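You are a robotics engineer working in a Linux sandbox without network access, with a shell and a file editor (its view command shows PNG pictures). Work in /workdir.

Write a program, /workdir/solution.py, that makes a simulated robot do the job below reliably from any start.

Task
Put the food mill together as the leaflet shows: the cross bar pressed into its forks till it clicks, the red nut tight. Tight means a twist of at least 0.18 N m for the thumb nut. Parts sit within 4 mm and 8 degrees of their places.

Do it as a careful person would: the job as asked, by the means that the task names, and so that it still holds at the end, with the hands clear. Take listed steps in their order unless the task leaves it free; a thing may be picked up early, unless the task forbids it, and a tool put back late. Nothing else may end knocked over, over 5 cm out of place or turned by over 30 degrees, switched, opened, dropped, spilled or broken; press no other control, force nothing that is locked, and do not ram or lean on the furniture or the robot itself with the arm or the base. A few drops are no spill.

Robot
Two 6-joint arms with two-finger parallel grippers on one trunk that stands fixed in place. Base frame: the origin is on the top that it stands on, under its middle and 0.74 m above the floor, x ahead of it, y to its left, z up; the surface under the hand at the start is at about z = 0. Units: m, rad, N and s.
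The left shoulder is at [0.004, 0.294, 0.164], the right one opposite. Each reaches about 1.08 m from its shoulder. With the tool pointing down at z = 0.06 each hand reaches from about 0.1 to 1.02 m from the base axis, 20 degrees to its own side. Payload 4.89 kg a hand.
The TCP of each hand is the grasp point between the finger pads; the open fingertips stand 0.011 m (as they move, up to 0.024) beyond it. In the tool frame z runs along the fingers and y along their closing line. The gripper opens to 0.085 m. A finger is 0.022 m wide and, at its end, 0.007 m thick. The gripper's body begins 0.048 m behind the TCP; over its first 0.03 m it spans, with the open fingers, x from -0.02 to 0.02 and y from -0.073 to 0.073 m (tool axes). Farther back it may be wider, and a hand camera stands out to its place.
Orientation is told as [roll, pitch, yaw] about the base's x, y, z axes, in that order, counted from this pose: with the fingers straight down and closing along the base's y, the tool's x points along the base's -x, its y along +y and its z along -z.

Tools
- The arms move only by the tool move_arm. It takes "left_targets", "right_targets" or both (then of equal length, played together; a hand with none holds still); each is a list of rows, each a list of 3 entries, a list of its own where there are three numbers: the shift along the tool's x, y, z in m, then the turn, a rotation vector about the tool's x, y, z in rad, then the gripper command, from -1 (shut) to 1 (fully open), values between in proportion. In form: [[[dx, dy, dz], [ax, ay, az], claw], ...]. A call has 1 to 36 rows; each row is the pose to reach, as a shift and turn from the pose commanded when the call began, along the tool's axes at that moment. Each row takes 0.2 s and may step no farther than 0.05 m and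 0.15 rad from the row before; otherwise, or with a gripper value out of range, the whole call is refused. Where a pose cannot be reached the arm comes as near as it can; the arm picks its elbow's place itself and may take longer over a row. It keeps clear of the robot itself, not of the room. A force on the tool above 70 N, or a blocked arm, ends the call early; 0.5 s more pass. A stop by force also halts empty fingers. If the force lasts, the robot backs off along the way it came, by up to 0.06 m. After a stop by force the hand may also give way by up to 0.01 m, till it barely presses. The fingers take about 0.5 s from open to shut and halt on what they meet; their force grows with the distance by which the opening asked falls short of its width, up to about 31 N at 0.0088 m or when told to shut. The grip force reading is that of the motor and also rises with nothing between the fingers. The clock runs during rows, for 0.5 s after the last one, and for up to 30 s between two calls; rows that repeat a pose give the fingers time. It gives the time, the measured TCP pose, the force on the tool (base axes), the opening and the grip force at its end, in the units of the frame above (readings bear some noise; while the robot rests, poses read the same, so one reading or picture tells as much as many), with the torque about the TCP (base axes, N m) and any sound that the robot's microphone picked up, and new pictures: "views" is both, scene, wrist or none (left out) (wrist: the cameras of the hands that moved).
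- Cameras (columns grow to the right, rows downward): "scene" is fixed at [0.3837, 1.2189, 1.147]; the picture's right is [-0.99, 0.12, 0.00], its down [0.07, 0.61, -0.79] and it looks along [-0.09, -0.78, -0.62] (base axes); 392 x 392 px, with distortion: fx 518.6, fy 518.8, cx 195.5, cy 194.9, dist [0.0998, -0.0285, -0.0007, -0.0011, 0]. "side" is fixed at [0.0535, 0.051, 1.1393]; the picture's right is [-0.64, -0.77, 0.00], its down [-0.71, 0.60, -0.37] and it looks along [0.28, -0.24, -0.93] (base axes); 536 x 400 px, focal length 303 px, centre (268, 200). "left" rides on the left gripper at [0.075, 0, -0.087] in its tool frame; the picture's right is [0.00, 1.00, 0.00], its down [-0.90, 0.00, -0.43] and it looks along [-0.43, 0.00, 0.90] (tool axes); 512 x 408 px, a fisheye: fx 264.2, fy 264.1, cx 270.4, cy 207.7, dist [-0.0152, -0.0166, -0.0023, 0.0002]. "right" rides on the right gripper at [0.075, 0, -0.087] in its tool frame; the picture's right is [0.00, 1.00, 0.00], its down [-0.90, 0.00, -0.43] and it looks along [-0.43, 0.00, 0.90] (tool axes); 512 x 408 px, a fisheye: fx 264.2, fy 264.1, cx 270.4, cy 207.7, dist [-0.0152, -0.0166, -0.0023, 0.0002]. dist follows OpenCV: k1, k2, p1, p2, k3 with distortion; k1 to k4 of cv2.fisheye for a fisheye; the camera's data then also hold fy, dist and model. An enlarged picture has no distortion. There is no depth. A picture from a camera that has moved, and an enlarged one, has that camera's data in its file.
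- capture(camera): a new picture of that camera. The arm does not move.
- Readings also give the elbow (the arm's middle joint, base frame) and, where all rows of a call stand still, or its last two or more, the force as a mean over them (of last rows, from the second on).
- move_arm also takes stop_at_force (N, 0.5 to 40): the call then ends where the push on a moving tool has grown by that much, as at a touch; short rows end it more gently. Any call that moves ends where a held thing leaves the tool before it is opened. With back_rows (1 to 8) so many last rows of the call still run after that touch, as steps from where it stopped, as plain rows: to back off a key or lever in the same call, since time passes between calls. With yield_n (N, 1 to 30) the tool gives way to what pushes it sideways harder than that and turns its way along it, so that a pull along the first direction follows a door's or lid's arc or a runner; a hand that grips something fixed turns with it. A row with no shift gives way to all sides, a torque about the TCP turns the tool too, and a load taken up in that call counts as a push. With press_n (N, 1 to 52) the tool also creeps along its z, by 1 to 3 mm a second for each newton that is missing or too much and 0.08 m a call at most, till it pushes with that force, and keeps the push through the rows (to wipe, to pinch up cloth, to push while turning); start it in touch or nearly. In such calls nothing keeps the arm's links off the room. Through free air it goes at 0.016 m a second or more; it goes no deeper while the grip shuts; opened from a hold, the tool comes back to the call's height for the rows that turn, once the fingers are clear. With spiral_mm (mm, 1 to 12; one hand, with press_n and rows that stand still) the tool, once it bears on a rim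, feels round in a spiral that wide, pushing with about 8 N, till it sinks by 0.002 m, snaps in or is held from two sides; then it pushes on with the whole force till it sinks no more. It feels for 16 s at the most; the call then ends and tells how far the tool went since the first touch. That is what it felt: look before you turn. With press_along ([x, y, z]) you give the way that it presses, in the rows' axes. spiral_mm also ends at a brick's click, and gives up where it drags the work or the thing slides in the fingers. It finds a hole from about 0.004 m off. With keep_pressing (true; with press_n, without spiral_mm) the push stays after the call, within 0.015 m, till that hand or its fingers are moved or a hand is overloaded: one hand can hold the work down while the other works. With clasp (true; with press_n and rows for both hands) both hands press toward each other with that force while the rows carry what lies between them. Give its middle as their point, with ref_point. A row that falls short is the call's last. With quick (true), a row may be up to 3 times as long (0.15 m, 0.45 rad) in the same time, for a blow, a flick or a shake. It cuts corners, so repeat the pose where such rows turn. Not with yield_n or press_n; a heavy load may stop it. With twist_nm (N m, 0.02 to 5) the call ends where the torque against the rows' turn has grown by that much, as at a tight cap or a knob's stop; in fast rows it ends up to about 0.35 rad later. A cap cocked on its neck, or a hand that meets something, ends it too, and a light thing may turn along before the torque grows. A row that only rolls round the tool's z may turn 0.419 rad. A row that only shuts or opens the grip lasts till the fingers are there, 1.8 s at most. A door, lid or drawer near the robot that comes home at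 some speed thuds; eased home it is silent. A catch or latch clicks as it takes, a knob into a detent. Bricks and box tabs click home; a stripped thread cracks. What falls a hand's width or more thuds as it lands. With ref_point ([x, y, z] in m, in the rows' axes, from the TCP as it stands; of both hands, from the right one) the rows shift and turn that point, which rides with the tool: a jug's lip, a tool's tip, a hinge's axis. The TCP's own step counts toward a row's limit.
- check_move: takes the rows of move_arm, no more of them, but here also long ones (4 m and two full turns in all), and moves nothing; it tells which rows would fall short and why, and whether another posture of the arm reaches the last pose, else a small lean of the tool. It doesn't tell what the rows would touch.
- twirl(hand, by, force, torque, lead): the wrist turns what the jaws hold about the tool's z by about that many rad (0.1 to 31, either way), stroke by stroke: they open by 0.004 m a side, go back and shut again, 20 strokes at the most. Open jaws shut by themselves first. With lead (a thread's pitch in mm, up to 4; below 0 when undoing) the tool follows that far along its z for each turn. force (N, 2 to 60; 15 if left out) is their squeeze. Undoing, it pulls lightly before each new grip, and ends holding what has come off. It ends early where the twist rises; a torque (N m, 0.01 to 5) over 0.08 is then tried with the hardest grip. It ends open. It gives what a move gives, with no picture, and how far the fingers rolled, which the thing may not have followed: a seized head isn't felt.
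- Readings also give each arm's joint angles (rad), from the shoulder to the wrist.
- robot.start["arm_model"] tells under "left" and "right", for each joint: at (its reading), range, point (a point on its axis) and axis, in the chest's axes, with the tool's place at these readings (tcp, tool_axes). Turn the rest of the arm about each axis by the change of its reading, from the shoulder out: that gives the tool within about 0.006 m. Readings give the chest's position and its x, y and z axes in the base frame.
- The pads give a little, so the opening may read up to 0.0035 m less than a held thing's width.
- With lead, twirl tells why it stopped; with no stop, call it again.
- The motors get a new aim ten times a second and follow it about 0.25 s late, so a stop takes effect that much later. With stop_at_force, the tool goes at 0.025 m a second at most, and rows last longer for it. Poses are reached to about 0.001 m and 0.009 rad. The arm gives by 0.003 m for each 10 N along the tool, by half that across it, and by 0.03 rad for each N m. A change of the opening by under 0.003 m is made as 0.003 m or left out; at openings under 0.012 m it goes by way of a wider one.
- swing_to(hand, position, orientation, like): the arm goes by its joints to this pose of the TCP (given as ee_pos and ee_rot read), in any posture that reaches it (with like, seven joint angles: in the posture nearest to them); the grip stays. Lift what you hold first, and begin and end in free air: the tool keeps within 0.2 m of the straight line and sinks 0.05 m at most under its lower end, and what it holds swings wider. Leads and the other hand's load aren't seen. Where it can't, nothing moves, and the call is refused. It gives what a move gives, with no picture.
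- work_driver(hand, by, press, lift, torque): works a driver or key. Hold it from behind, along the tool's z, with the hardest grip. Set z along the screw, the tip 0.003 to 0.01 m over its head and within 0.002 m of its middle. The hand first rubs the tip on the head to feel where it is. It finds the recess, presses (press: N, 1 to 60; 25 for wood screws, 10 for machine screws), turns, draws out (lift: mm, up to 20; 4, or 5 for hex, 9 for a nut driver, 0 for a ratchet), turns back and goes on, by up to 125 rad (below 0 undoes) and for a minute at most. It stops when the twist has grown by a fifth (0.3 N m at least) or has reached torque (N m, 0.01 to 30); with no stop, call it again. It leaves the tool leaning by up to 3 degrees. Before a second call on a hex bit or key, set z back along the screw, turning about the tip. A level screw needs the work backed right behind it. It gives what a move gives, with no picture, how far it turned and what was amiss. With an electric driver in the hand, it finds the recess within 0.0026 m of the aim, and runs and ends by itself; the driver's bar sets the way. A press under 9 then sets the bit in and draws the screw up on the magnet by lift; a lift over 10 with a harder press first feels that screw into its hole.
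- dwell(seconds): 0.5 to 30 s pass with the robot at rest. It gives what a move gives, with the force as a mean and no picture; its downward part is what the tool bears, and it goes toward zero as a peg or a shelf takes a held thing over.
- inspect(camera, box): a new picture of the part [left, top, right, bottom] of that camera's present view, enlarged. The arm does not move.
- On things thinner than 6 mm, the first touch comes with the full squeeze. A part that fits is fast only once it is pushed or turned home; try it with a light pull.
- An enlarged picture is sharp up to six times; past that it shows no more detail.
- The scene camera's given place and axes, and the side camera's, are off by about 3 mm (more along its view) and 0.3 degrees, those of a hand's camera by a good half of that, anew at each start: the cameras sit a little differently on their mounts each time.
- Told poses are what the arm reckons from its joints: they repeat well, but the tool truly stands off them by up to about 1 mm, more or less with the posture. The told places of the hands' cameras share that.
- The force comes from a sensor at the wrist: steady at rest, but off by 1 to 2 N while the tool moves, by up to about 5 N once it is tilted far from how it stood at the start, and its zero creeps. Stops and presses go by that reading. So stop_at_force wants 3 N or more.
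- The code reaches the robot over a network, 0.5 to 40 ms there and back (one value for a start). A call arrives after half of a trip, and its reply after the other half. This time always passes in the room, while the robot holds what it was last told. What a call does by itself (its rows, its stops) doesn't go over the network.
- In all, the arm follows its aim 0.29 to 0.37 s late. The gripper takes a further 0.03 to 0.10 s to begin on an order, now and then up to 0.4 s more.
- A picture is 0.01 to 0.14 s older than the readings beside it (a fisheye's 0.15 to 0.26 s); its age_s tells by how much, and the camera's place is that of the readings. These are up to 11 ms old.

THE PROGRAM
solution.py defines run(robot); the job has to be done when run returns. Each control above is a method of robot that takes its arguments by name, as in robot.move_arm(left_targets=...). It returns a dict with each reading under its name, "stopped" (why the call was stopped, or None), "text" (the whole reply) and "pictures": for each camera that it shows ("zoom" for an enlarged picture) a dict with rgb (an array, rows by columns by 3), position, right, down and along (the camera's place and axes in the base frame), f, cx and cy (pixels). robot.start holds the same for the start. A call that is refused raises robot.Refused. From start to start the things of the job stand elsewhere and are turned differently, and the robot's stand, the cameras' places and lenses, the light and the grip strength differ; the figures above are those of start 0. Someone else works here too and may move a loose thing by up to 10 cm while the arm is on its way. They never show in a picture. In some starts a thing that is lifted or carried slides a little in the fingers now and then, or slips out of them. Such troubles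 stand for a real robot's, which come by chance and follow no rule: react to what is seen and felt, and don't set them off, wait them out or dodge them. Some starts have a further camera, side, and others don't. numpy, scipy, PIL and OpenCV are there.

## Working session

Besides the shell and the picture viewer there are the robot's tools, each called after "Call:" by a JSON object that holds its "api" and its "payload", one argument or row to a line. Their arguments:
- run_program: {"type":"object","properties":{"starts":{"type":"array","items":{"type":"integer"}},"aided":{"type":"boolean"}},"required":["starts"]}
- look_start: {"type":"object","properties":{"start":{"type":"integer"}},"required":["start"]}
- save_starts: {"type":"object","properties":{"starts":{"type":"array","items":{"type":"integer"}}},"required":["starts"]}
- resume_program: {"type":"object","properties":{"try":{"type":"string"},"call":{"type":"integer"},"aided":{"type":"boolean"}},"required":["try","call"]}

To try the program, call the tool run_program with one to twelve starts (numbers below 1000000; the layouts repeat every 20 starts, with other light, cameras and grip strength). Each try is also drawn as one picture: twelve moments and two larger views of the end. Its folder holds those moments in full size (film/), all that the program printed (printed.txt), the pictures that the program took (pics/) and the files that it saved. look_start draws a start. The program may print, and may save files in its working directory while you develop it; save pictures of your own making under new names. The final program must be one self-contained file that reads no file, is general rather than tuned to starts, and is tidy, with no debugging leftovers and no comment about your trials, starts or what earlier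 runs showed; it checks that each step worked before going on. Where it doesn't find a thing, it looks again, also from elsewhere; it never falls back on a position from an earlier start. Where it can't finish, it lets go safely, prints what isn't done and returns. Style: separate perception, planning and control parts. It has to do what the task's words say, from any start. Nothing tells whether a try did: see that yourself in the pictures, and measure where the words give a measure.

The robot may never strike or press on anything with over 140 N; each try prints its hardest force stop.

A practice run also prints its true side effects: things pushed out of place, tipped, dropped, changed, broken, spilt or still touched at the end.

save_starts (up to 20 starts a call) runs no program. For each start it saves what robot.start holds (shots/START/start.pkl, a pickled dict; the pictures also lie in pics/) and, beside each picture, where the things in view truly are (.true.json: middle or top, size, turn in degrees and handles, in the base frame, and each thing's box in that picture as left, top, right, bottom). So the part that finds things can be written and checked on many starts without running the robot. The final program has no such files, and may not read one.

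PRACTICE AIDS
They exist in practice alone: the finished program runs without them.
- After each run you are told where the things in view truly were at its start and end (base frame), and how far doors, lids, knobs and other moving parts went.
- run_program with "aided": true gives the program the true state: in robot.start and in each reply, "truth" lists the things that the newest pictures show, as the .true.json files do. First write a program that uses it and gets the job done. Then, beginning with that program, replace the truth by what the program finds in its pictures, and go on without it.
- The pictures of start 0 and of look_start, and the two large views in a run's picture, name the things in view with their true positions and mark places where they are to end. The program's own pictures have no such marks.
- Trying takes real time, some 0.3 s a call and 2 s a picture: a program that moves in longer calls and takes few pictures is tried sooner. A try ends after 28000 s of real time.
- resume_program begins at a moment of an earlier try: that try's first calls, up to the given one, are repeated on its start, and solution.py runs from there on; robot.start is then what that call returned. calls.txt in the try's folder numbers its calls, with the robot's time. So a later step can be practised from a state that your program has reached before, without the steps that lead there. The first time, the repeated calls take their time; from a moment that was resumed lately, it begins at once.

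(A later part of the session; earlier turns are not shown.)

```bash
cd /workdir && sed -n 1,520p solution.py
```

```text
"""Put a food mill together with two arms.

The order is the leaflet's: sieve disc, paddle, cross bar, crank, thumb nut.
The file has six parts: geometry, models, perception, planning, control and the job.
Poses are 4 x 4 matrices in the base frame; units are m, rad and N.
"""
import collections
import functools
import itertools
import re
from dataclasses import dataclass, replace

import cv2
import numpy as np
from scipy.sparse.csgraph import dijkstra
from scipy.spatial import ConvexHull
from scipy.spatial.transform import Rotation

X, Y, Z = np.eye(3)
SIDES = {"left": 1, "right": -1}
rad = np.radians


class Trouble(Exception):
    """A step did not work out."""


class Moved(Trouble):
    """Something is no longer where the plan had it."""


class Stuck(Exception):
    """The job can't be finished."""


# =============================================================================
# Geometry
# =============================================================================

def pose(position=(0, 0, 0), rotvec=(0, 0, 0)):
    T = np.eye(4)
    T[:3, :3] = cv2.Rodrigues(np.array(rotvec, float))[0]
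    T[:3, 3] = position
    return T


def turn(axis, angle):
    return pose(rotvec=axis * angle)


def rise(height):
    return pose(Z * height)


def upright(T, height=0.0):
    """The pose stood level at that height."""
    return pose((T[0, 3], T[1, 3], height), yaw_of(T) * Z)


def distance(A, B):
    return np.linalg.norm(A[:3, 3] - B[:3, 3])


def angle_between(A, B):
    return np.arccos(np.clip(((A[:3, :3] * B[:3, :3]).sum() - 1) / 2, -1, 1))


def inverse(T):
    out = np.eye(4)
    out[:3, :3] = T[:3, :3].T
    out[:3, 3] = -T[:3, :3].T @ T[:3, 3]
    return out


def apply(T, points):
    return np.asarray(points) @ T[:3, :3].T + T[:3, 3]


def rotvec_of(T):
    return Rotation.from_matrix(T[:3, :3]).as_rotvec()


def tool_pose(position, yaw=0.0, tilt=0.0, roll=0.0):
    """Fingers down at zero angles; a tilt swings the camera's side of the hand upward."""
    T = pose(position)
    T[:3, :3] = Rotation.from_euler("xyz", (roll, tilt, yaw)).as_matrix() * (-1, 1, -1)
    return T


def yaw_of(T):
    return np.arctan2(T[1, 0] - T[0, 1], T[0, 0] + T[1, 1])


def lean_of(T):
    return np.arccos(np.clip(T[2, 2], -1, 1))


def wrap(angle, period=2 * np.pi):
    return (angle + period / 2) % period - period / 2


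def unit(vectors):
    return vectors / np.maximum(np.linalg.norm(vectors, axis=-1, keepdims=True), 1e-12)


def between(A, B, step=0.02, angle_step=0.1):
    """Poses on the straight way from A (left out) to B."""
    move, spin = B[:3, 3] - A[:3, 3], rotvec_of(inverse(A) @ B)
    count = int(max(1, np.ceil(np.linalg.norm(move) / step), np.ceil(np.linalg.norm(spin) / angle_step)))
    return [pose(move * s) @ A @ pose(rotvec=spin * s) for s in np.arange(1, count + 1) / count]


def ring(radius, z, count=32, centre=(0, 0), phase=0.0):
    a = phase + np.arange(count) * 2 * np.pi / count
    return np.c_[centre[0] + radius * np.cos(a), centre[1] + radius * np.sin(a), np.full(count, z)]


def corners(xs, ys, zs):
    return np.array(list(itertools.product(xs, ys, zs)), float)


def rounded(points, radius):
    """The points blown up to balls."""
    return (points[:, None] + radius * unit(corners(*[(-1, 0, 1)] * 3))).reshape(-1, 3)


def thinned(points, step):
    """One of the points for each cube of this size."""
    return points[np.unique((points / step).round(), axis=0, return_index=True)[1]]


def lathe(profile, count=32, centre=(0, 0)):
    """Points of a round body from its (radius, z) profile."""
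    return np.vstack([ring(r, z, count, centre) for r, z in profile])


def loop(points):
    """The segments of a closed line."""
    points = np.asarray(points, float)
    return np.stack([points, np.roll(points, -1, 0)], 1)


def sight_gap(eye, points, spot):
    """How near the lines from the eye to the points pass by a spot."""
    rays = points - eye
    share = (rays @ (spot - eye) / np.einsum("ij,ij->i", rays, rays)).clip(0, 1)
    return np.linalg.norm(eye - spot + share[:, None] * rays, axis=1)


def segment_gap(a, b, c, d):
    """The distance between the segments ab and cd; all four broadcast."""
    u, v, w = b - a, d - c, a - c
    uu, uv, vv, uw, vw = ((p * q).sum(-1) for p, q in ((u, u), (u, v), (v, v), (u, w), (v, w)))
    s = ((uv * vw - vv * uw) / (uu * vv - uv ** 2 + 1e-12)).clip(0, 1)
    t = ((uv * s + vw) / (vv + 1e-12)).clip(0, 1)
    s = ((uv * t - uw) / (uu + 1e-12)).clip(0, 1)
    return np.linalg.norm(w + s[..., None] * u - t[..., None] * v, axis=-1)


class Solid:
    """A convex body, given by its corner points."""

    def __init__(self, points):
        hull = ConvexHull(points)
        self.points = hull.points[hull.vertices]
        box = np.vstack([np.c_[np.eye(3), -self.points.max(0)], np.c_[-np.eye(3), self.points.min(0)]])
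        self.planes = np.unique(np.vstack([hull.equations, box]).round(7), axis=0)
        face, k = np.nonzero(hull.neighbors > np.arange(len(hull.neighbors))[:, None])
        normals = hull.equations[np.c_[face, hull.neighbors[face, k]], :3]
        ends = np.c_[hull.simplices[face, (k + 1) % 3], hull.simplices[face, (k + 2) % 3]]
        bend = np.arccos(np.clip((normals[:, 0] * normals[:, 1]).sum(1), -1, 1))
        real = bend > 1e-3
        self.edges, self.normals, self.sharp = hull.points[ends[real]], normals[real], bend[real] > rad(50)

    def outline(self, eye):
        """The edges that show from the eye: the contour and the sharp ones in front."""
        facing = (self.normals * (eye - self.edges[:, :1])).sum(2) > 0
        return self.edges[(facing[:, 0] != facing[:, 1]) | (self.sharp & facing.any(1))]

    def hides(self, eye, points, skin):
        """Which of the points lie behind or inside the body."""
        start = self.planes[:, :3] @ eye + self.planes[:, 3] + skin
        slope = (points - eye) @ self.planes[:, :3].T
        cross = -start / np.where(np.abs(slope) < 1e-12, 1e-12, slope)
        enter = np.where(slope < 0, cross, 0).max(1).clip(0)
        return enter < np.where(slope >= 0, cross, 1).min(1).clip(None, 1)


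class Shape:
    """Solids whose edges show, further drawn edges, and solids that only take up room."""

    def __init__(self, drawn=(), marks=(), plain=()):
        self.drawn = [Solid(p) for p in drawn]
        self.solids = self.drawn + [Solid(p) for p in plain]
        self.marks = list(marks)
        self.points = np.vstack([s.points for s in self.solids])
        self.centre = (self.points.min(0) + self.points.max(0)) / 2
        self.radius = np.linalg.norm(self.points - self.centre, axis=1).max()
        self.planes = np.vstack([s.planes for s in self.solids])
        self.first_planes = np.cumsum([0] + [len(s.planes) for s in self.solids[:-1]])

    def spokes(self, shares):
        """Points at these shares of the way from each solid's corners to its middle."""
        return np.vstack([s.points + share * (s.points.mean(0) - s.points) for share in shares for s in self.solids])

    def cloud(self):
        """Points about a centimetre apart that stand for the body."""
        return thinned(self.spokes(np.linspace(0, 1, 12)), 0.012)

    def resting(self, down):
        """The pose in which the body lies on the facet of its hull that faces most nearly this way."""
        planes = ConvexHull(self.points).equations
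        plane = planes[np.argmax(planes[:, :3] @ down)]
        T = pose(rotvec=Rotation.align_vectors([-Z], [plane[:3]])[0].as_rotvec())
        return pose(-apply(T, self.centre) * (1, 1, 0) - plane[3] * Z) @ T

    def hides(self, eye, points, skin=0.0002):
        hidden = np.zeros(len(points), bool)
        near = np.flatnonzero(sight_gap(eye, points, self.centre) < self.radius - skin)
        if len(near):
            hidden[near] = np.any([s.hides(eye, points[near], skin) for s in self.solids], 0)
        return hidden

    def gap(self, points):
        """A lower bound of each point's distance from the body."""
        return np.maximum.reduceat(points @ self.planes[:, :3].T + self.planes[:, 3], self.first_planes, 1).min(1)

    def edge_points(self, eye, spacing):
        """Evenly spaced points on the edges seen from the eye, and the edges' directions."""
        edges = np.vstack([s.outline(eye) for s in self.drawn] + self.marks)
        step = edges[:, 1] - edges[:, 0]
        ends = np.cumsum(np.linalg.norm(step, axis=1))
        at = np.arange(spacing / 2, ends[-1], spacing)
        k = np.searchsorted(ends, at)
        along = unit(step[k])
        points = edges[k, 1] - along * (ends[k] - at)[:, None]
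        shown = ~self.hides(eye, points)
        return points[shown], along[shown]


# =============================================================================
# Models of the robot and the things
# =============================================================================

SHOULDER = np.array([0.06, 0.42, 0.164])
UPPER_ARM, FOREARM, WRIST_LINK, HAND_LENGTH = 0.425, 0.392, 0.1, 0.242
UPPER_OFFSET, FORE_OFFSET, WRIST_OFFSET = 0.138, 0.007, 0.134
JOINT_RANGE = np.array([[-2.9, 2.9], [-1.6, 1.9], [0.3, 2.75], [-1.1, 4.7], [0.3, 2.84], [-3.0, 3.0]])
MAST = [(0 * Z, 0.07 * Z, 0.047), (0.097 * Z - 0.1 * X, 0.097 * Z + 0.055 * X, 0.035),
        (0.1 * Z, 1.1 * Z - 0.17 * X, 0.02)]
FLANGES = [(SHOULDER * (1, sign, 0), SHOULDER * (1, sign, 0.2), 0.085) for sign in SIDES.values()]
MIRROR = {"left": np.eye(4), "right": np.diag([1.0, -1, 1, 1])}
FULLY_OPEN, CAMERA_PLACE = 0.085, np.array([0.075, 0, -0.088])


def solve_joints(side, T, slack=0.0):
    """Joint angles (elbow up) that put the TCP at T, or None."""
    T = MIRROR[side] @ T @ MIRROR[side]
    tool_x, tool_z = T[:3, 0], T[:3, 2]
    wrist = T[:3, 3] - HAND_LENGTH * tool_z - SHOULDER
    distance = np.hypot(wrist[0], wrist[1])
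    if distance < WRIST_OFFSET + 0.02:
        return None
    pan = wrap(-np.arctan2(wrist[1], wrist[0]) - np.arcsin(WRIST_OFFSET / distance))
    ahead, inward = np.array([np.cos(pan), -np.sin(pan), 0]), np.array([-np.sin(pan), -np.cos(pan), 0])
    pitch = np.arctan2(tool_z @ ahead, tool_z[2]) % (2 * np.pi) - np.pi / 2
    link = np.sin(pitch) * ahead + np.cos(pitch) * Z
    goal = wrist - WRIST_LINK * link
    out, up = goal @ ahead, goal[2]
    cosine = (out ** 2 + up ** 2 - UPPER_ARM ** 2 - FOREARM ** 2) / (2 * UPPER_ARM * FOREARM)
    if abs(cosine) > 1:
        return None
    elbow = np.arccos(cosine)
    lift = np.arctan2(out, up) - np.arctan2(FOREARM * np.sin(elbow), UPPER_ARM + FOREARM * cosine)
    q = np.array([pan, lift, elbow, lift + elbow - pitch + np.pi / 2, np.arccos(np.clip(tool_z @ inward, -1, 1)),
                  np.arctan2(tool_x @ np.cross(tool_z, link), -tool_x @ link)])
    return q if np.all(q >= JOINT_RANGE[:, 0] - slack) and np.all(q <= JOINT_RANGE[:, 1] + slack) else None


def skeleton(side, q):
    """For rows of joint angles: the TCP poses and the links as (start, end, radius)."""
    pan, lift, elbow, bend, swing, roll = np.atleast_2d(q).T[:, :, None]
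    ahead, inward = np.cos(pan) * X - np.sin(pan) * Y, -np.sin(pan) * X - np.cos(pan) * Y

    def pointing(angle):
        return np.sin(angle) * ahead + np.cos(angle) * Z

    base = SHOULDER + 0 * ahead
    knee = base + UPPER_ARM * pointing(lift)
    cuff = knee + FOREARM * pointing(lift + elbow) + FORE_OFFSET * inward
    pitch = lift + elbow - bend + np.pi / 2
    link = pointing(pitch)
    hinge = cuff + (WRIST_OFFSET - FORE_OFFSET) * inward
    wrist = hinge + WRIST_LINK * link
    tool_z = np.sin(swing) * pointing(pitch + np.pi / 2) + np.cos(swing) * inward
    tool_x = -link * np.cos(roll) + np.sin(roll) * np.cross(tool_z, link)
    T = np.tile(np.eye(4), (len(base), 1, 1))
    T[:, :3] = np.stack([tool_x, np.cross(tool_z, tool_x), tool_z, wrist + HAND_LENGTH * tool_z], -1)
    links = [(base - 0.1 * Z, base + 0.02 * Z, 0.06),
             (base + 0.04 * inward, base + 0.158 * inward, 0.06),
             (base + UPPER_OFFSET * inward, knee + UPPER_OFFSET * inward, 0.05),
             (knee + 0.02 * inward, knee + 0.15 * inward, 0.058),
             (knee + FORE_OFFSET * inward, cuff, 0.04),
             (cuff - 0.02 * inward, hinge, 0.04),
             (hinge - 0.015 * link, wrist + 0.01 * link, 0.04),
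             (wrist - 0.02 * tool_z, wrist + 0.14 * tool_z, 0.042)]
    flip = np.diag(MIRROR[side])[:3]
    return MIRROR[side] @ T @ MIRROR[side], [(a * flip, b * flip, r) for a, b, r in links]


def tip_reach(opening):
    """How far the fingertips stand beyond the TCP."""
    return np.sqrt(0.057 ** 2 - (opening / 2 - 0.006) ** 2) - 0.033


@functools.lru_cache(None)
def hand_shape(opening_mm):
    """The gripper in the tool frame, as it blocks the hand camera's view."""
    opening = opening_mm / 1000
    inner, tip, knuckle = opening / 2, tip_reach(opening), -0.06 - 0.3 * opening
    pad = corners((-0.0118, 0.0118), (inner - 0.0002, inner + 0.0078), (tip - 0.04, tip + 0.001))
    back = corners((-0.01, 0.01), (inner + 0.004, inner + 0.014), (tip - 0.04, tip - 0.004))
    links = np.vstack([corners((-0.015, 0.015), (inner + 0.001, inner + 0.02), [tip - 0.036]),
                       corners((-0.021, 0.021), (inner, inner + 0.034), [tip - 0.045]),
                       corners((-0.021, 0.021), [0.004], [-0.07]),
                       corners((-0.021, 0.021), [0.064 + 0.1 * opening], (knuckle + 0.006, knuckle - 0.01))])
    palm = corners((-0.021, 0.021), (-0.03, 0.03), (-0.1, -0.055))
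    return Shape(plain=[palm] + [p * (1, s, 1) for p in (pad, back, links) for s in (1, -1)])


def hand_spheres(opening):
    """The gripper in the tool frame as rows of x, y, z and radius."""
    inner, tip, knuckle = opening / 2, tip_reach(opening), -0.064 - 0.22 * opening
    finger = [(x, inner + 0.004, tip - 0.0045, 0.0045) for x in (-0.007, 0, 0.007)]
    finger += [(x, inner + 0.0065, tip - z, 0.007) for x in (-0.005, 0.005) for z in (0.012, 0.021, 0.03)]
    finger += [(0, inner + 0.008, tip - 0.046, 0.015), (0, inner + 0.021, tip - 0.054, 0.016),
               (0, inner / 2 + 0.037, (tip - 0.054 + knuckle) / 2, 0.02), (0, 0.05 + 0.06 * opening, knuckle, 0.021)]
    body = [(0, 0, -0.075, 0.03), (-0.042, 0, -0.099, 0.028), (0.08, 0, -0.097, 0.023), (0.052, 0, -0.112, 0.012)]
    return np.vstack([body, finger, np.array(finger) * (1, -1, 1, 1)])


# The parts stand on their own z = 0, with their axis (or hole) on z.
KNOB, STAND_HEIGHT = np.array([0, 0.069, 0.028]), 0.014


def bowl_shape():
    """The forks lie on x, the handle points along y."""
    profile = [(0.05, 0.041), (0.05, 0.0437), (0.066, 0.041), (0.0625, 0.044), (0.0947, 0.115), (0.0985, 0.115)]
    rings = [ring(r, z, 24) for r, z in profile]
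    shell = [np.vstack([points[[k, k - 1]] for points in rings[layer]])
             for k in range(24) for layer in (slice(0, 4), slice(2, 6))]
    rims = [loop(ring(r, z, 48)) for r, z in ((0.05, 0.044), (0.0622, 0.0445), (0.0947, 0.115), (0.0985, 0.115))]
    cheek = np.vstack([corners((0.091, 0.104), (0.0134, 0.015), [0.128]),
                       corners((0.091, 0.104), (0.0104, 0.015), (0.116, 0.122))])
    end = np.vstack([corners((0.107, 0.109), (-0.015, 0.015), [0.128]),
                     corners((0.104, 0.109), (-0.015, 0.015), (0.116, 0.122))])
    forks = [p * (sx, sy, 1) for p, flips in ((cheek, (1, -1)), (end, (1,))) for sx in (1, -1) for sy in flips]
    handle = rounded(corners((-0.008, 0.008), (0.126, 0.1965), (0.099, 0.1045)), 0.0033)
    neck = corners((-0.008, 0.008), (0.09, 0.123), (0.1, 0.104))
    leg = np.vstack([ring(0.008, 0, 8, (0.11, 0)), ring(0.008, 0.012, 8, (0.11, 0)), ring(0.004, 0.075, 8, (0.082, 0))])
    legs = [apply(turn(Z, rad(a)), leg) for a in (30, 150, 270)]
    beds = [corners((s * 0.091, s * 0.109), (-0.015, 0.015), (0.112, 0.116)) for s in (1, -1)]
    return Shape(forks + [handle], rims, shell + legs + beds + [neck])


def disc_shape():
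    pin = lathe([(0.005, 0.003), (0.005, 0.023), (0.003, 0.027)])
    rims = [loop(ring(0.061, 0.003, 48)), loop(ring(0.06, 0, 48))]
    return Shape([pin], rims, [lathe([(0.061, 0), (0.061, 0.003)], 24)])


def paddle_shape():
    a = rad(np.arange(0, 121, 20))
    rim = np.c_[0.056 * np.cos(a), 0.056 * np.sin(a), np.linspace(0.003, 0.025, 7)]
    root = rim * (0.17, 0.17, 1)
    line = np.vstack([root[0], rim, root[-1]])
    plates = [np.vstack([rim[k:k + 3], root[k:k + 3]]) for k in (0, 2, 4)]
    plates = [np.vstack([p - 0.0008 * Z, p - 0.003 * Z]) for p in plates]
    hub = lathe([(0.0104, 0), (0.0104, 0.029), (0.006, 0.032)])
    shaft = lathe([(0.0061, 0.03), (0.0061, 0.085)])
    square = np.vstack([corners((-0.004, 0.004), (-0.004, 0.004), (0.085, 0.096)),
                        corners((-0.0027, 0.0027), (-0.0027, 0.0027), [0.0994])])
    thread = lathe([(0.003, 0.0994), (0.003, 0.1103), (0.002, 0.112)])
    marks = [loop(line)[:-1] * (s, s, 1) for s in (1, -1)] + [loop(ring(0.002, 0.112))]
    return Shape([hub, shaft, square, thread], marks, [p * (s, s, 1) for p in plates for s in (1, -1)])


def bar_shape():
    body = corners((-0.1035, 0.1035), (-0.01, 0.01), (0, 0.01))
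    return Shape([body], [loop(ring(0.007, z)) for z in (0, 0.01)])


def crank_shape():
    """The arm points along y."""
    hub = corners((-0.011, 0.011), (-0.011, 0.011), (0, 0.0148))
    arm = corners((-0.0064, 0.0064), (0.011, 0.0785), (0, 0.0043))
    knob = lathe([(0.008, 0.015), (0.0117, 0.022), (0.0117, 0.031), (0.01, 0.038), (0.007, 0.04)], centre=KNOB[:2])
    neck = lathe([(0.006, 0.004), (0.006, 0.015)], 12, KNOB[:2])
    return Shape([knob, hub, arm], [loop(ring(0.0061, z, 4, phase=np.pi / 4)) for z in (0, 0.0148)], [neck])


def nut_shape():
    flutes = np.cos(np.arange(72) * np.pi / 3)[:, None]
    rim = ring(1, 0, 72) * (0.0129 + 0.0006 * flutes)
    marks = [loop(line + z * Z) for line in (rim, ring(0.0031, 0)) for z in (0, 0.016)]
    return Shape([], marks, [lathe([(0.0127, 0), (0.0127, 0.016)], 12)])


def stand_shape():
    pin = lathe([(0.005, STAND_HEIGHT), (0.005, 0.032)], 8)
    return Shape([corners((-0.04, 0.04), (-0.04, 0.04), (0, STAND_HEIGHT))], [], [pin])


def leaflet_shape():
    return Shape([np.vstack([corners((-0.21, 0.21), (-0.0965, 0.0965), [0]), corners((-0.21, 0.21), [0], [0.265])])])


SHAPES = {"bowl": bowl_shape(), "disc": disc_shape(), "paddle": paddle_shape(), "bar": bar_shape(),
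          "crank": crank_shape(), "nut": nut_shape(), "stand": stand_shape(), "leaflet": leaflet_shape()}

# How things lie on the table, the most upright first. A part that has fallen may have another side down.
OTHER_SIDES = {"disc": [(0, 0.4, 0.92)], "paddle": [(0.86, -0.3, 0.42)], "bar": [Y, Z], "crank": [X, -X],
               "nut": [(0.97, 0.26, 0), Z]}
RESTS = {name: [np.eye(4)] + [shape.resting(down) for down in OTHER_SIDES.get(name, ())]
         for name, shape in SHAPES.items()}
# How parts may be let go: as they lie, but a disc that is held by its rim leans on its far edge.
RELEASES = RESTS | {"disc": [np.eye(4), pose(0.026 * Z, rad(-25) * X)]}


def nearest_rest(name, T):
    """The place on the table, and the rest there, that come nearest to a thing's pose."""
    rest = max(RESTS[name], key=lambda R: R[2, :3] @ T[2, :3])
    return upright(T @ inverse(rest)), rest


@dataclass(frozen=True)
class Pinch:
    """A place on a part where the fingers can take it."""
    middle: tuple           # in the part's frame
    depth: float            # how far below the middle the pads may reach
    width: float
    yaws: tuple             # of the tool on the part, in degrees
    cost: float = 0.0
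    precise: bool = True    # firm enough to fit the part; else only to move it
    roll: float = 0.0       # about the part's x, for a part that doesn't lie upright
    slant: float = 60       # of the hand from the vertical at the most, in degrees


@dataclass(frozen=True)
class Part:
    pinches: list
    symmetry: float         # it fits again after this turn, in degrees
    seat: float             # height of its underside when in place
    entry: float            # height of its underside before it meets anything
    slack: float = 0.003    # this far over its seat it finds the rest of the way by itself


ALL_ROUND = tuple(range(0, 360, 15))
ALONG_BAR = (0, -0.03, 0.03, -0.06, 0.06, -0.088, 0.088)
PARTS = {
    "disc": Part([Pinch((0, 0, 0.014), 0.008, 0.01, ALL_ROUND),
                  Pinch((0, -0.048, 0.0015), 0.014, 0.003, (0, 180), 0, False, rad(90), 75)], 15, 0.044, 0.145, 0.005),
    "paddle": Part([Pinch((0, 0, 0.064), 0.008, 0.012, ALL_ROUND)], 15, 0.047, 0.15, 0.005),
    "bar": Part([Pinch((x, 0, 0.005), 0.0025, 0.02, (0, 180), 12 * abs(x), abs(x) < 0.04) for x in ALONG_BAR]
                + [Pinch((x, 0, 0.005), 0.0075, 0.01, (0, 180), 12 * abs(x), False, rad(90)) for x in ALONG_BAR],
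                180, 0.118, 0.164, 0.006),
    "crank": Part([Pinch((0, 0, 0.0075), 0.0045, 0.022, (90, 270)), Pinch((0, 0, 0.011), 0.004, 0.022, (0, 180), 0.3),
                   Pinch((0, KNOB[1], 0.024), 0.008, 0.0234, ALL_ROUND, 0.5, False)], 90, 0.131, 0.164),
    "nut": Part([Pinch((0, 0, 0.008), 0.0045, 0.026, ALL_ROUND[1::2])], 15, 0.152, 0.164),
}
HOSTS = {"paddle": "disc", "bar": "paddle", "crank": "paddle", "nut": "paddle"}


# =============================================================================
# Perception
# =============================================================================

class View:
    """A hand camera's picture, with the camera's pose and the pose of the hand that bore it."""

    def __init__(self, picture, hand, opening, mount, links):
        self.rgb = picture["rgb"]
        self.focal = np.array([picture["f"], picture.get("fy", picture["f"])])
        self.middle = np.array([picture["cx"], picture["cy"]])
        self.fisheye = picture["dist"] if picture.get("model") == "fisheye" else None
        left, _, right = np.linalg.svd(np.c_[picture["right"], picture["down"], picture["along"]])
        self.told = pose(picture["position"])
        self.told[:3, :3] = left @ right
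        self.hand, self.fingers, self.mount, self.links = hand, hand_shape(round(opening * 1000)), mount, links

    def camera(self, mount=None):
        """The camera's pose, corrected by the mount's error (a pose in the tool frame)."""
        return self.hand @ (self.mount if mount is None else mount) @ inverse(self.hand) @ self.told

    @property
    def eye(self):
        return self.camera()[:3, 3]

    def bent(self, angle):
        return angle * np.polyval([*self.fisheye[::-1], 1], angle ** 2)

    def pixels(self, local):
        """Where points of the camera's frame show."""
        if self.fisheye is None:
            scale = 1 / np.maximum(local[..., 2], 1e-3)
        else:
            across = np.hypot(local[..., 0], local[..., 1]) + 1e-9
            scale = self.bent(np.minimum(np.arctan2(across, local[..., 2]), 1.4)) / across
        return local[..., :2] * scale[..., None] * self.focal + self.middle

    def project(self, points):
        return self.pixels(apply(inverse(self.camera()), points))

    def holds(self, pixels, margin=4):
        """Which pixels lie in the lit part of the picture."""
        inside = ((pixels >= margin) & (pixels < np.array(self.rgb.shape[1::-1]) - margin)).all(-1)
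        return inside if self.fisheye is None else inside & (np.linalg.norm(pixels - self.middle, axis=-1) < 258)

    def robot_hides(self, points, margin=0.0):
```

Call:
{"api": "run_program", "payload": {
  "starts": [98,99,100,101,102,103,104,105,106,107,108,109]
}}

```text
start 98: the program ran to its end; ended at 915 s after 329 calls; force stops 0; side effects: none; picture: runs/043_start98/film.png
truly, at the start (base frame, m): food mill bowl middle [0.251, 0.094, 0.064], turned 89.0 degrees; sieve disc middle [0.091, -0.153, 0.014], turned 125.0 degrees; paddle middle [0.457, -0.197, 0.056], turned 176.0 degrees; mill crank middle [0.236, 0.348, 0.02], turned -158.0 degrees; cross bar middle [0.278, 0.235, 0.005], turned 0.0 degrees; thumb nut middle [0.235, -0.131, 0.008], turned -31.0 degrees; paddle stand middle [0.407, -0.134, 0.016], turned -75.0 degrees; leaflet middle [0.585, 0.161, 0.133], turned -80.0 degrees
truly, at the end (base frame, m): food mill bowl middle [0.25, 0.094, 0.064], turned 89.0 degrees; sieve disc middle [0.293, 0.092, 0.058], turned 65.0 degrees; paddle middle [0.293, 0.094, 0.103], turned -179.0 degrees; mill crank middle [0.236, 0.348, 0.02], turned -158.0 degrees; cross bar middle [0.241, 0.072, 0.105], turned 63.0 degrees; thumb nut middle [0.235, -0.131, 0.008], turned -31.0 degrees; leaflet middle [0.585, 0.161, 0.133], turned -80.0 degrees; paddle stand middle [0.407, -0.134, 0.016], turned -75.0 degrees
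Done: find the parts.
Done: fit the disc.
Done: fit the paddle.
Trying again: something slipped out of the right hand.
Done: fit the bar.
The bar doesn't catch this way up; turning it over.
Trying again: something slipped out of the right hand.
Trying again: no hand can get at the bar.
Trying again: no hand can get at the bar.
Trying again: no hand can get at the bar.
Trying again: no hand can get at the bar.
Trying again: no hand can get at the bar.
Trying again: no hand can get at the bar.
Trying again: no hand can get at the bar.
Stopping: too many tries to fit the bar. Not done: fit the bar; click the bar home; fit the crank; fit the nut; tighten the nut.

start 99: the program ran to its end; ended at 505 s after 176 calls; force stops 0; side effects: none; picture: runs/043_start99/film.png
truly, at the start (base frame, m): food mill bowl middle [0.399, -0.078, 0.064], turned -4.0 degrees; sieve disc middle [0.327, -0.412, 0.014], turned -151.0 degrees; paddle middle [0.562, -0.394, 0.058], turned 102.0 degrees; mill crank middle [0.193, -0.08, 0.02], turned 80.0 degrees; cross bar middle [0.307, 0.217, 0.005], turned 102.0 degrees; thumb nut middle [0.492, -0.52, 0.008], turned 54.0 degrees; paddle stand middle [0.483, -0.342, 0.016], turned -85.0 degrees; leaflet middle [0.667, -0.1, 0.133], turned -88.0 degrees
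truly, at the end (base frame, m): food mill bowl middle [0.399, -0.078, 0.064], turned -4.0 degrees; sieve disc middle [0.356, -0.308, 0.014], turned -158.0 degrees; paddle middle [0.562, -0.394, 0.058], turned 102.0 degrees; mill crank middle [0.193, -0.08, 0.02], turned 80.0 degrees; cross bar middle [0.307, 0.217, 0.005], turned 102.0 degrees; thumb nut middle [0.492, -0.52, 0.008], turned 54.0 degrees; paddle stand middle [0.483, -0.342, 0.016], turned -85.0 degrees; leaflet middle [0.667, -0.1, 0.133], turned -88.0 degrees
Done: find the parts.
Trying again: something slipped out of the left hand.
Trying again: the disc has moved.
Trying again: no hand can get at the disc.
Trying again: no hand can get at the disc.
Trying again: no hand can get at the disc.
Trying again: no hand can get at the disc.
Trying again: no hand can get at the disc.
Trying again: no hand can get at the disc.
Trying again: no hand can get at the disc.
Trying again: no hand can get at the disc.
Stopping: too many tries to fit the disc. Not done: fit the disc; fit the paddle; fit the bar; click the bar home; fit the crank; fit the nut; tighten the nut.

start 100: the program ran to its end; ended at 614 s after 218 calls; force stops 0; side effects: none; picture: runs/043_start100/film.png
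truly, at the start (base frame, m): food mill bowl middle [0.364, -0.022, 0.064], turned -3.0 degrees; sieve disc middle [0.112, -0.265, 0.014], turned -116.0 degrees; paddle middle [0.359, -0.376, 0.056], turned 4.0 degrees; mill crank middle [0.349, 0.205, 0.02], turned -127.0 degrees; cross bar middle [0.172, 0.007, 0.005], turned 89.0 degrees; thumb nut middle [0.172, -0.458, 0.008], turned -19.0 degrees; leaflet middle [0.628, -0.069, 0.133], turned -100.0 degrees
truly, at the end (base frame, m): food mill bowl middle [0.364, -0.023, 0.064], turned -3.0 degrees; sieve disc middle [0.361, -0.068, 0.058], turned 176.0 degrees; paddle middle [0.361, -0.067, 0.103], turned 157.0 degrees; mill crank middle [0.372, -0.031, 0.149], turned -17.0 degrees; cross bar middle [0.361, -0.067, 0.121], turned -3.0 degrees; thumb nut middle [0.361, -0.065, 0.154], turned 148.0 degrees; paddle stand middle [0.369, -0.252, 0.016], turned -114.0 degrees; leaflet middle [0.628, -0.069, 0.133], turned -100.0 degrees
Done: find the parts.
Done: fit the disc.
Done: fit the paddle.
Done: fit the bar.
Done: click the bar home.
Done: fit the crank.
Done: fit the nut.
Done: tighten the nut.

start 101: the program ran to its end; ended at 700 s after 235 calls; force stops 0; side effects: none; picture: runs/043_start101/film.png
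truly, at the start (base frame, m): food mill bowl middle [0.397, 0.16, 0.064], turned 3.0 degrees; sieve disc middle [0.258, -0.101, 0.014], turned -100.0 degrees; paddle middle [0.331, -0.266, 0.056], turned 23.0 degrees; mill crank middle [0.405, 0.417, 0.02], turned -3.0 degrees; cross bar middle [0.202, 0.234, 0.005], turned -73.0 degrees; thumb nut middle [0.203, 0.087, 0.008], turned 47.0 degrees; leaflet middle [0.656, 0.236, 0.133], turned -98.0 degrees; paddle stand middle [0.485, -0.1, 0.016], turned -90.0 degrees
truly, at the end (base frame, m): food mill bowl middle [0.398, 0.16, 0.064], turned 3.0 degrees; sieve disc middle [0.399, 0.117, 0.058], turned -34.0 degrees; paddle middle [0.4, 0.116, 0.103], turned -86.0 degrees; mill crank middle [0.407, 0.08, 0.149], turned -170.0 degrees; cross bar middle [0.4, 0.116, 0.121], turned -177.0 degrees; thumb nut middle [0.402, 0.114, 0.154], turned -161.0 degrees; leaflet middle [0.656, 0.236, 0.133], turned -98.0 degrees; paddle stand middle [0.485, -0.1, 0.016], turned -90.0 degrees
Done: find the parts.
Done: fit the disc.
Done: fit the paddle.
Done: fit the bar.
Done: click the bar home.
Trying again: something slipped out of the left hand.
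Trying again: the crank is gone from its place.
Done: fit the crank.
Done: fit the nut.
Done: tighten the nut.

start 102: the program ran to its end; ended at 802 s after 257 calls; force stops 0; side effects: none; picture: runs/043_start102/film.png
truly, at the start (base frame, m): food mill bowl middle [0.302, -0.134, 0.064], turned -92.0 degrees; sieve disc middle [0.199, -0.406, 0.014], turned -103.0 degrees; paddle middle [0.466, -0.465, 0.056], turned -1.0 degrees; mill crank middle [0.405, 0.082, 0.02], turned -112.0 degrees; cross bar middle [0.263, 0.17, 0.005], turned -82.0 degrees; thumb nut middle [0.509, -0.21, 0.008], turned -68.0 degrees; leaflet middle [0.662, -0.09, 0.133], turned -92.0 degrees
truly, at the end (base frame, m): food mill bowl middle [0.301, -0.136, 0.064], turned -96.0 degrees; sieve disc middle [0.257, -0.13, 0.058], turned -124.0 degrees; paddle middle [0.258, -0.131, 0.103], turned 68.0 degrees; mill crank middle [0.292, -0.141, 0.15], turned -107.0 degrees; cross bar middle [0.257, -0.131, 0.121], turned -96.0 degrees; thumb nut middle [0.259, -0.131, 0.154], turned -106.0 degrees; paddle stand middle [0.435, -0.35, 0.016], turned -90.0 degrees; leaflet middle [0.662, -0.09, 0.133], turned -92.0 degrees
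Done: find the parts.
Done: fit the disc.
Done: fit the paddle.
Trying again: something slipped out of the right hand.
Trying again: something slipped out of the right hand.
Done: fit the bar.
Done: click the bar home.
Done: fit the crank.
Done: fit the nut.
Done: tighten the nut.

start 103: the program ran to its end; ended at 627 s after 207 calls; force stops 0; side effects: none; picture: runs/043_start103/film.png
truly, at the start (base frame, m): food mill bowl middle [0.336, 0.085, 0.064], turned -12.0 degrees; sieve disc middle [0.081, -0.188, 0.014], turned 29.0 degrees; paddle middle [0.376, -0.294, 0.056], turned 5.0 degrees; mill crank middle [0.148, 0.099, 0.02], turned 9.0 degrees; cross bar middle [0.396, 0.316, 0.005], turned 176.0 degrees; thumb nut middle [0.242, -0.449, 0.008], turned -68.0 degrees; leaflet middle [0.603, 0.044, 0.133], turned -86.0 degrees; paddle stand middle [0.319, -0.213, 0.016], turned -98.0 degrees
truly, at the end (base frame, m): food mill bowl middle [0.336, 0.085, 0.064], turned -12.0 degrees; sieve disc middle [0.325, 0.041, 0.058], turned 33.0 degrees; paddle middle [0.326, 0.042, 0.103], turned 92.0 degrees; mill crank middle [0.321, 0.078, 0.149], turned 7.0 degrees; cross bar middle [0.326, 0.042, 0.121], turned 168.0 degrees; thumb nut middle [0.326, 0.044, 0.154], turned -86.0 degrees; leaflet middle [0.603, 0.044, 0.133], turned -86.0 degrees; paddle stand middle [0.319, -0.213, 0.016], turned -98.0 degrees
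Done: find the parts.
Done: fit the disc.
Trying again: the paddle has moved.
Done: fit the paddle.
Done: fit the bar.
Done: click the bar home.
Done: fit the crank.
Done: fit the nut.
Done: tighten the nut.

start 104: the program ran to its end; ended at 737 s after 251 calls; force stops 0; side effects: none; picture: runs/043_start104/film.png
truly, at the start (base frame, m): food mill bowl middle [0.424, 0.041, 0.064], turned -11.0 degrees; sieve disc middle [0.469, -0.352, 0.014], turned -116.0 degrees; paddle middle [0.315, -0.33, 0.056], turned 1.0 degrees; mill crank middle [0.257, 0.123, 0.02], turned 174.0 degrees; cross bar middle [0.266, 0.355, 0.005], turned 143.0 degrees; thumb nut middle [0.259, -0.04, 0.008], turned -91.0 degrees; leaflet middle [0.701, 0.075, 0.133], turned -84.0 degrees; paddle stand middle [0.485, -0.2, 0.016], turned -90.0 degrees
truly, at the end (base frame, m): food mill bowl middle [0.424, 0.04, 0.064], turned -10.0 degrees; sieve disc middle [0.416, -0.002, 0.058], turned -64.0 degrees; paddle middle [0.417, -0.003, 0.103], turned 141.0 degrees; mill crank middle [0.447, -0.023, 0.149], turned -123.0 degrees; cross bar middle [0.417, -0.003, 0.121], turned 170.0 degrees; thumb nut middle [0.418, -0.004, 0.154], turned -7.0 degrees; paddle stand middle [0.485, -0.2, 0.016], turned -90.0 degrees; leaflet middle [0.701, 0.075, 0.133], turned -84.0 degrees
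Done: find the parts.
Done: fit the disc.
Done: fit the paddle.
Trying again: something slipped out of the right hand.
Trying again: something slipped out of the right hand.
Done: fit the bar.
Done: click the bar home.
Done: fit the crank.
Done: fit the nut.
Done: tighten the nut.

start 105: the program ran to its end; ended at 488 s after 163 calls; force stops 0; side effects: none; picture: runs/043_start105/film.png
truly, at the start (base frame, m): food mill bowl middle [0.369, 0.075, 0.064], turned -124.0 degrees; sieve disc middle [0.205, -0.225, 0.014], turned 20.0 degrees; paddle middle [0.427, -0.338, 0.056], turned 3.0 degrees; mill crank middle [0.428, 0.373, 0.02], turned 156.0 degrees; cross bar middle [0.102, 0.053, 0.005], turned -95.0 degrees; thumb nut middle [0.325, -0.2, 0.008], turned -96.0 degrees; paddle stand middle [0.435, -0.2, 0.016], turned -90.0 degrees; leaflet middle [0.674, 0.02, 0.133], turned -90.0 degrees
truly, at the end (base frame, m): food mill bowl middle [0.369, 0.075, 0.064], turned -124.0 degrees; sieve disc middle [0.205, -0.225, 0.014], turned 20.0 degrees; paddle middle [0.427, -0.338, 0.056], turned 3.0 degrees; mill crank middle [0.428, 0.373, 0.02], turned 156.0 degrees; cross bar middle [0.102, 0.053, 0.005], turned -95.0 degrees; thumb nut middle [0.325, -0.2, 0.008], turned -96.0 degrees; paddle stand middle [0.435, -0.2, 0.016], turned -90.0 degrees; leaflet middle [0.674, 0.02, 0.133], turned -90.0 degrees
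Done: find the parts.
Trying again: no hand can get at the disc.
Trying again: no hand can get at the disc.
Trying again: no hand can get at the disc.
Trying again: no hand can get at the disc.
Trying again: no hand can get at the disc.
Trying again: no hand can get at the disc.
Trying again: no hand can get at the disc.
Trying again: no hand can get at the disc.
Trying again: no hand can get at the disc.
Stopping: too many tries to fit the disc. Not done: fit the disc; fit the paddle; fit the bar; click the bar home; fit the crank; fit the nut; tighten the nut.

start 106: the program ran to its end; ended at 708 s after 245 calls; force stops 0; side effects: none; picture: runs/043_start106/film.png
truly, at the start (base frame, m): food mill bowl middle [0.328, 0.164, 0.064], turned 3.0 degrees; sieve disc middle [0.13, -0.239, 0.014], turned 120.0 degrees; paddle middle [0.358, -0.323, 0.056], turned -29.0 degrees; mill crank middle [0.268, -0.085, 0.02], turned -145.0 degrees; cross bar middle [0.103, 0.136, 0.005], turned 104.0 degrees; thumb nut middle [0.081, -0.105, 0.008], turned -95.0 degrees; leaflet middle [0.574, 0.02, 0.133], turned -90.0 degrees; paddle stand middle [0.325, -0.227, 0.016], turned -84.0 degrees
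truly, at the end (base frame, m): food mill bowl middle [0.328, 0.164, 0.064], turned 3.0 degrees; sieve disc middle [0.33, 0.12, 0.058], turned -165.0 degrees; paddle middle [0.33, 0.12, 0.103], turned 86.0 degrees; mill crank middle [0.329, 0.156, 0.15], turned 1.0 degrees; cross bar middle [0.33, 0.12, 0.121], turned -177.0 degrees; thumb nut middle [0.33, 0.121, 0.154], turned -43.0 degrees; leaflet middle [0.574, 0.02, 0.133], turned -90.0 degrees; paddle stand middle [0.325, -0.227, 0.016], turned -84.0 degrees
Done: find the parts.
Done: fit the disc.
Done: fit the paddle.
Trying again: something slipped out of the left hand.
Done: fit the bar.
Done: click the bar home.
Trying again: something slipped out of the left hand.
Done: fit the crank.
Done: fit the nut.
Done: tighten the nut.

start 107: the program ran to its end; ended at 576 s after 186 calls; force stops 0; side effects: none; picture: runs/043_start107/film.png
truly, at the start (base frame, m): food mill bowl middle [0.25, 0.126, 0.064], turned -92.0 degrees; sieve disc middle [0.313, -0.118, 0.014], turned 101.0 degrees; paddle middle [0.471, -0.288, 0.056], turned 55.0 degrees; mill crank middle [0.522, 0.31, 0.02], turned 177.0 degrees; cross bar middle [0.3, 0.364, 0.005], turned 178.0 degrees; thumb nut middle [0.214, -0.252, 0.008], turned 23.0 degrees; leaflet middle [0.67, 0.098, 0.133], turned -87.0 degrees; paddle stand middle [0.485, -0.15, 0.016], turned -90.0 degrees
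truly, at the end (base frame, m): food mill bowl middle [0.25, 0.123, 0.064], turned -93.0 degrees; sieve disc middle [0.205, 0.126, 0.058], turned 126.0 degrees; paddle middle [0.206, 0.126, 0.103], turned -91.0 degrees; mill crank middle [0.242, 0.129, 0.149], turned -85.0 degrees; cross bar middle [0.206, 0.125, 0.121], turned 87.0 degrees; thumb nut middle [0.208, 0.126, 0.154], turned 68.0 degrees; paddle stand middle [0.485, -0.15, 0.016], turned -90.0 degrees; leaflet middle [0.67, 0.098, 0.133], turned -87.0 degrees
Done: find the parts.
Done: fit the disc.
Trying again: the paddle has moved.
Done: fit the paddle.
Done: fit the bar.
Done: click the bar home.
Done: fit the crank.
Done: fit the nut.
Done: tighten the nut.

start 108: the program ran to its end; ended at 666 s after 222 calls; force stops 0; side effects: none; picture: runs/043_start108/film.png
truly, at the start (base frame, m): food mill bowl middle [0.37, 0.036, 0.064], turned 16.0 degrees; sieve disc middle [0.085, -0.152, 0.014], turned 52.0 degrees; paddle middle [0.491, -0.333, 0.056], turned -35.0 degrees; mill crank middle [0.368, 0.266, 0.02], turned 90.0 degrees; cross bar middle [0.152, 0.114, 0.005], turned 65.0 degrees; thumb nut middle [0.227, -0.359, 0.008], turned -157.0 degrees; leaflet middle [0.653, 0.01, 0.133], turned -92.0 degrees; paddle stand middle [0.455, -0.258, 0.016], turned -87.0 degrees
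truly, at the end (base frame, m): food mill bowl middle [0.37, 0.034, 0.064], turned 16.0 degrees; sieve disc middle [0.38, -0.009, 0.058], turned 43.0 degrees; paddle middle [0.381, -0.008, 0.103], turned -101.0 degrees; mill crank middle [0.384, 0.028, 0.149], turned -6.0 degrees; cross bar middle [0.381, -0.008, 0.121], turned 16.0 degrees; thumb nut middle [0.381, -0.007, 0.154], turned 47.0 degrees; paddle stand middle [0.455, -0.258, 0.016], turned -87.0 degrees; leaflet middle [0.653, 0.01, 0.133], turned -92.0 degrees
Done: find the parts.
Trying again: something slipped out of the right hand.
Done: fit the disc.
Done: fit the paddle.
Done: fit the bar.
Done: click the bar home.
Done: fit the crank.
Done: fit the nut.
Done: tighten the nut.

start 109: the program ran to its end; ended at 530 s after 171 calls; force stops 0; side effects: none; picture: runs/043_start109/film.png
truly, at the start (base frame, m): food mill bowl middle [0.433, -0.154, 0.064], turned -4.0 degrees; sieve disc middle [0.19, -0.533, 0.014], turned -18.0 degrees; paddle middle [0.455, -0.543, 0.056], turned -82.0 degrees; mill crank middle [0.228, -0.17, 0.02], turned -27.0 degrees; cross bar middle [0.16, 0.114, 0.005], turned -59.0 degrees; thumb nut middle [0.441, -0.593, 0.008], turned 149.0 degrees; leaflet middle [0.679, -0.258, 0.133], turned -90.0 degrees
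truly, at the end (base frame, m): food mill bowl middle [0.434, -0.155, 0.064], turned -4.0 degrees; sieve disc middle [0.431, -0.197, 0.058], turned 33.0 degrees; paddle middle [0.431, -0.198, 0.103], turned -152.0 degrees; mill crank middle [0.452, -0.229, 0.149], turned -146.0 degrees; cross bar middle [0.431, -0.199, 0.121], turned 176.0 degrees; thumb nut middle [0.432, -0.2, 0.154], turned 75.0 degrees; leaflet middle [0.679, -0.258, 0.133], turned -90.0 degrees; paddle stand middle [0.485, -0.4, 0.016], turned -90.0 degrees
Done: find the parts.
Done: fit the disc.
Done: fit the paddle.
Done: fit the bar.
Done: click the bar home.
Done: fit the crank.
Done: fit the nut.
Done: tighten the nut.
```

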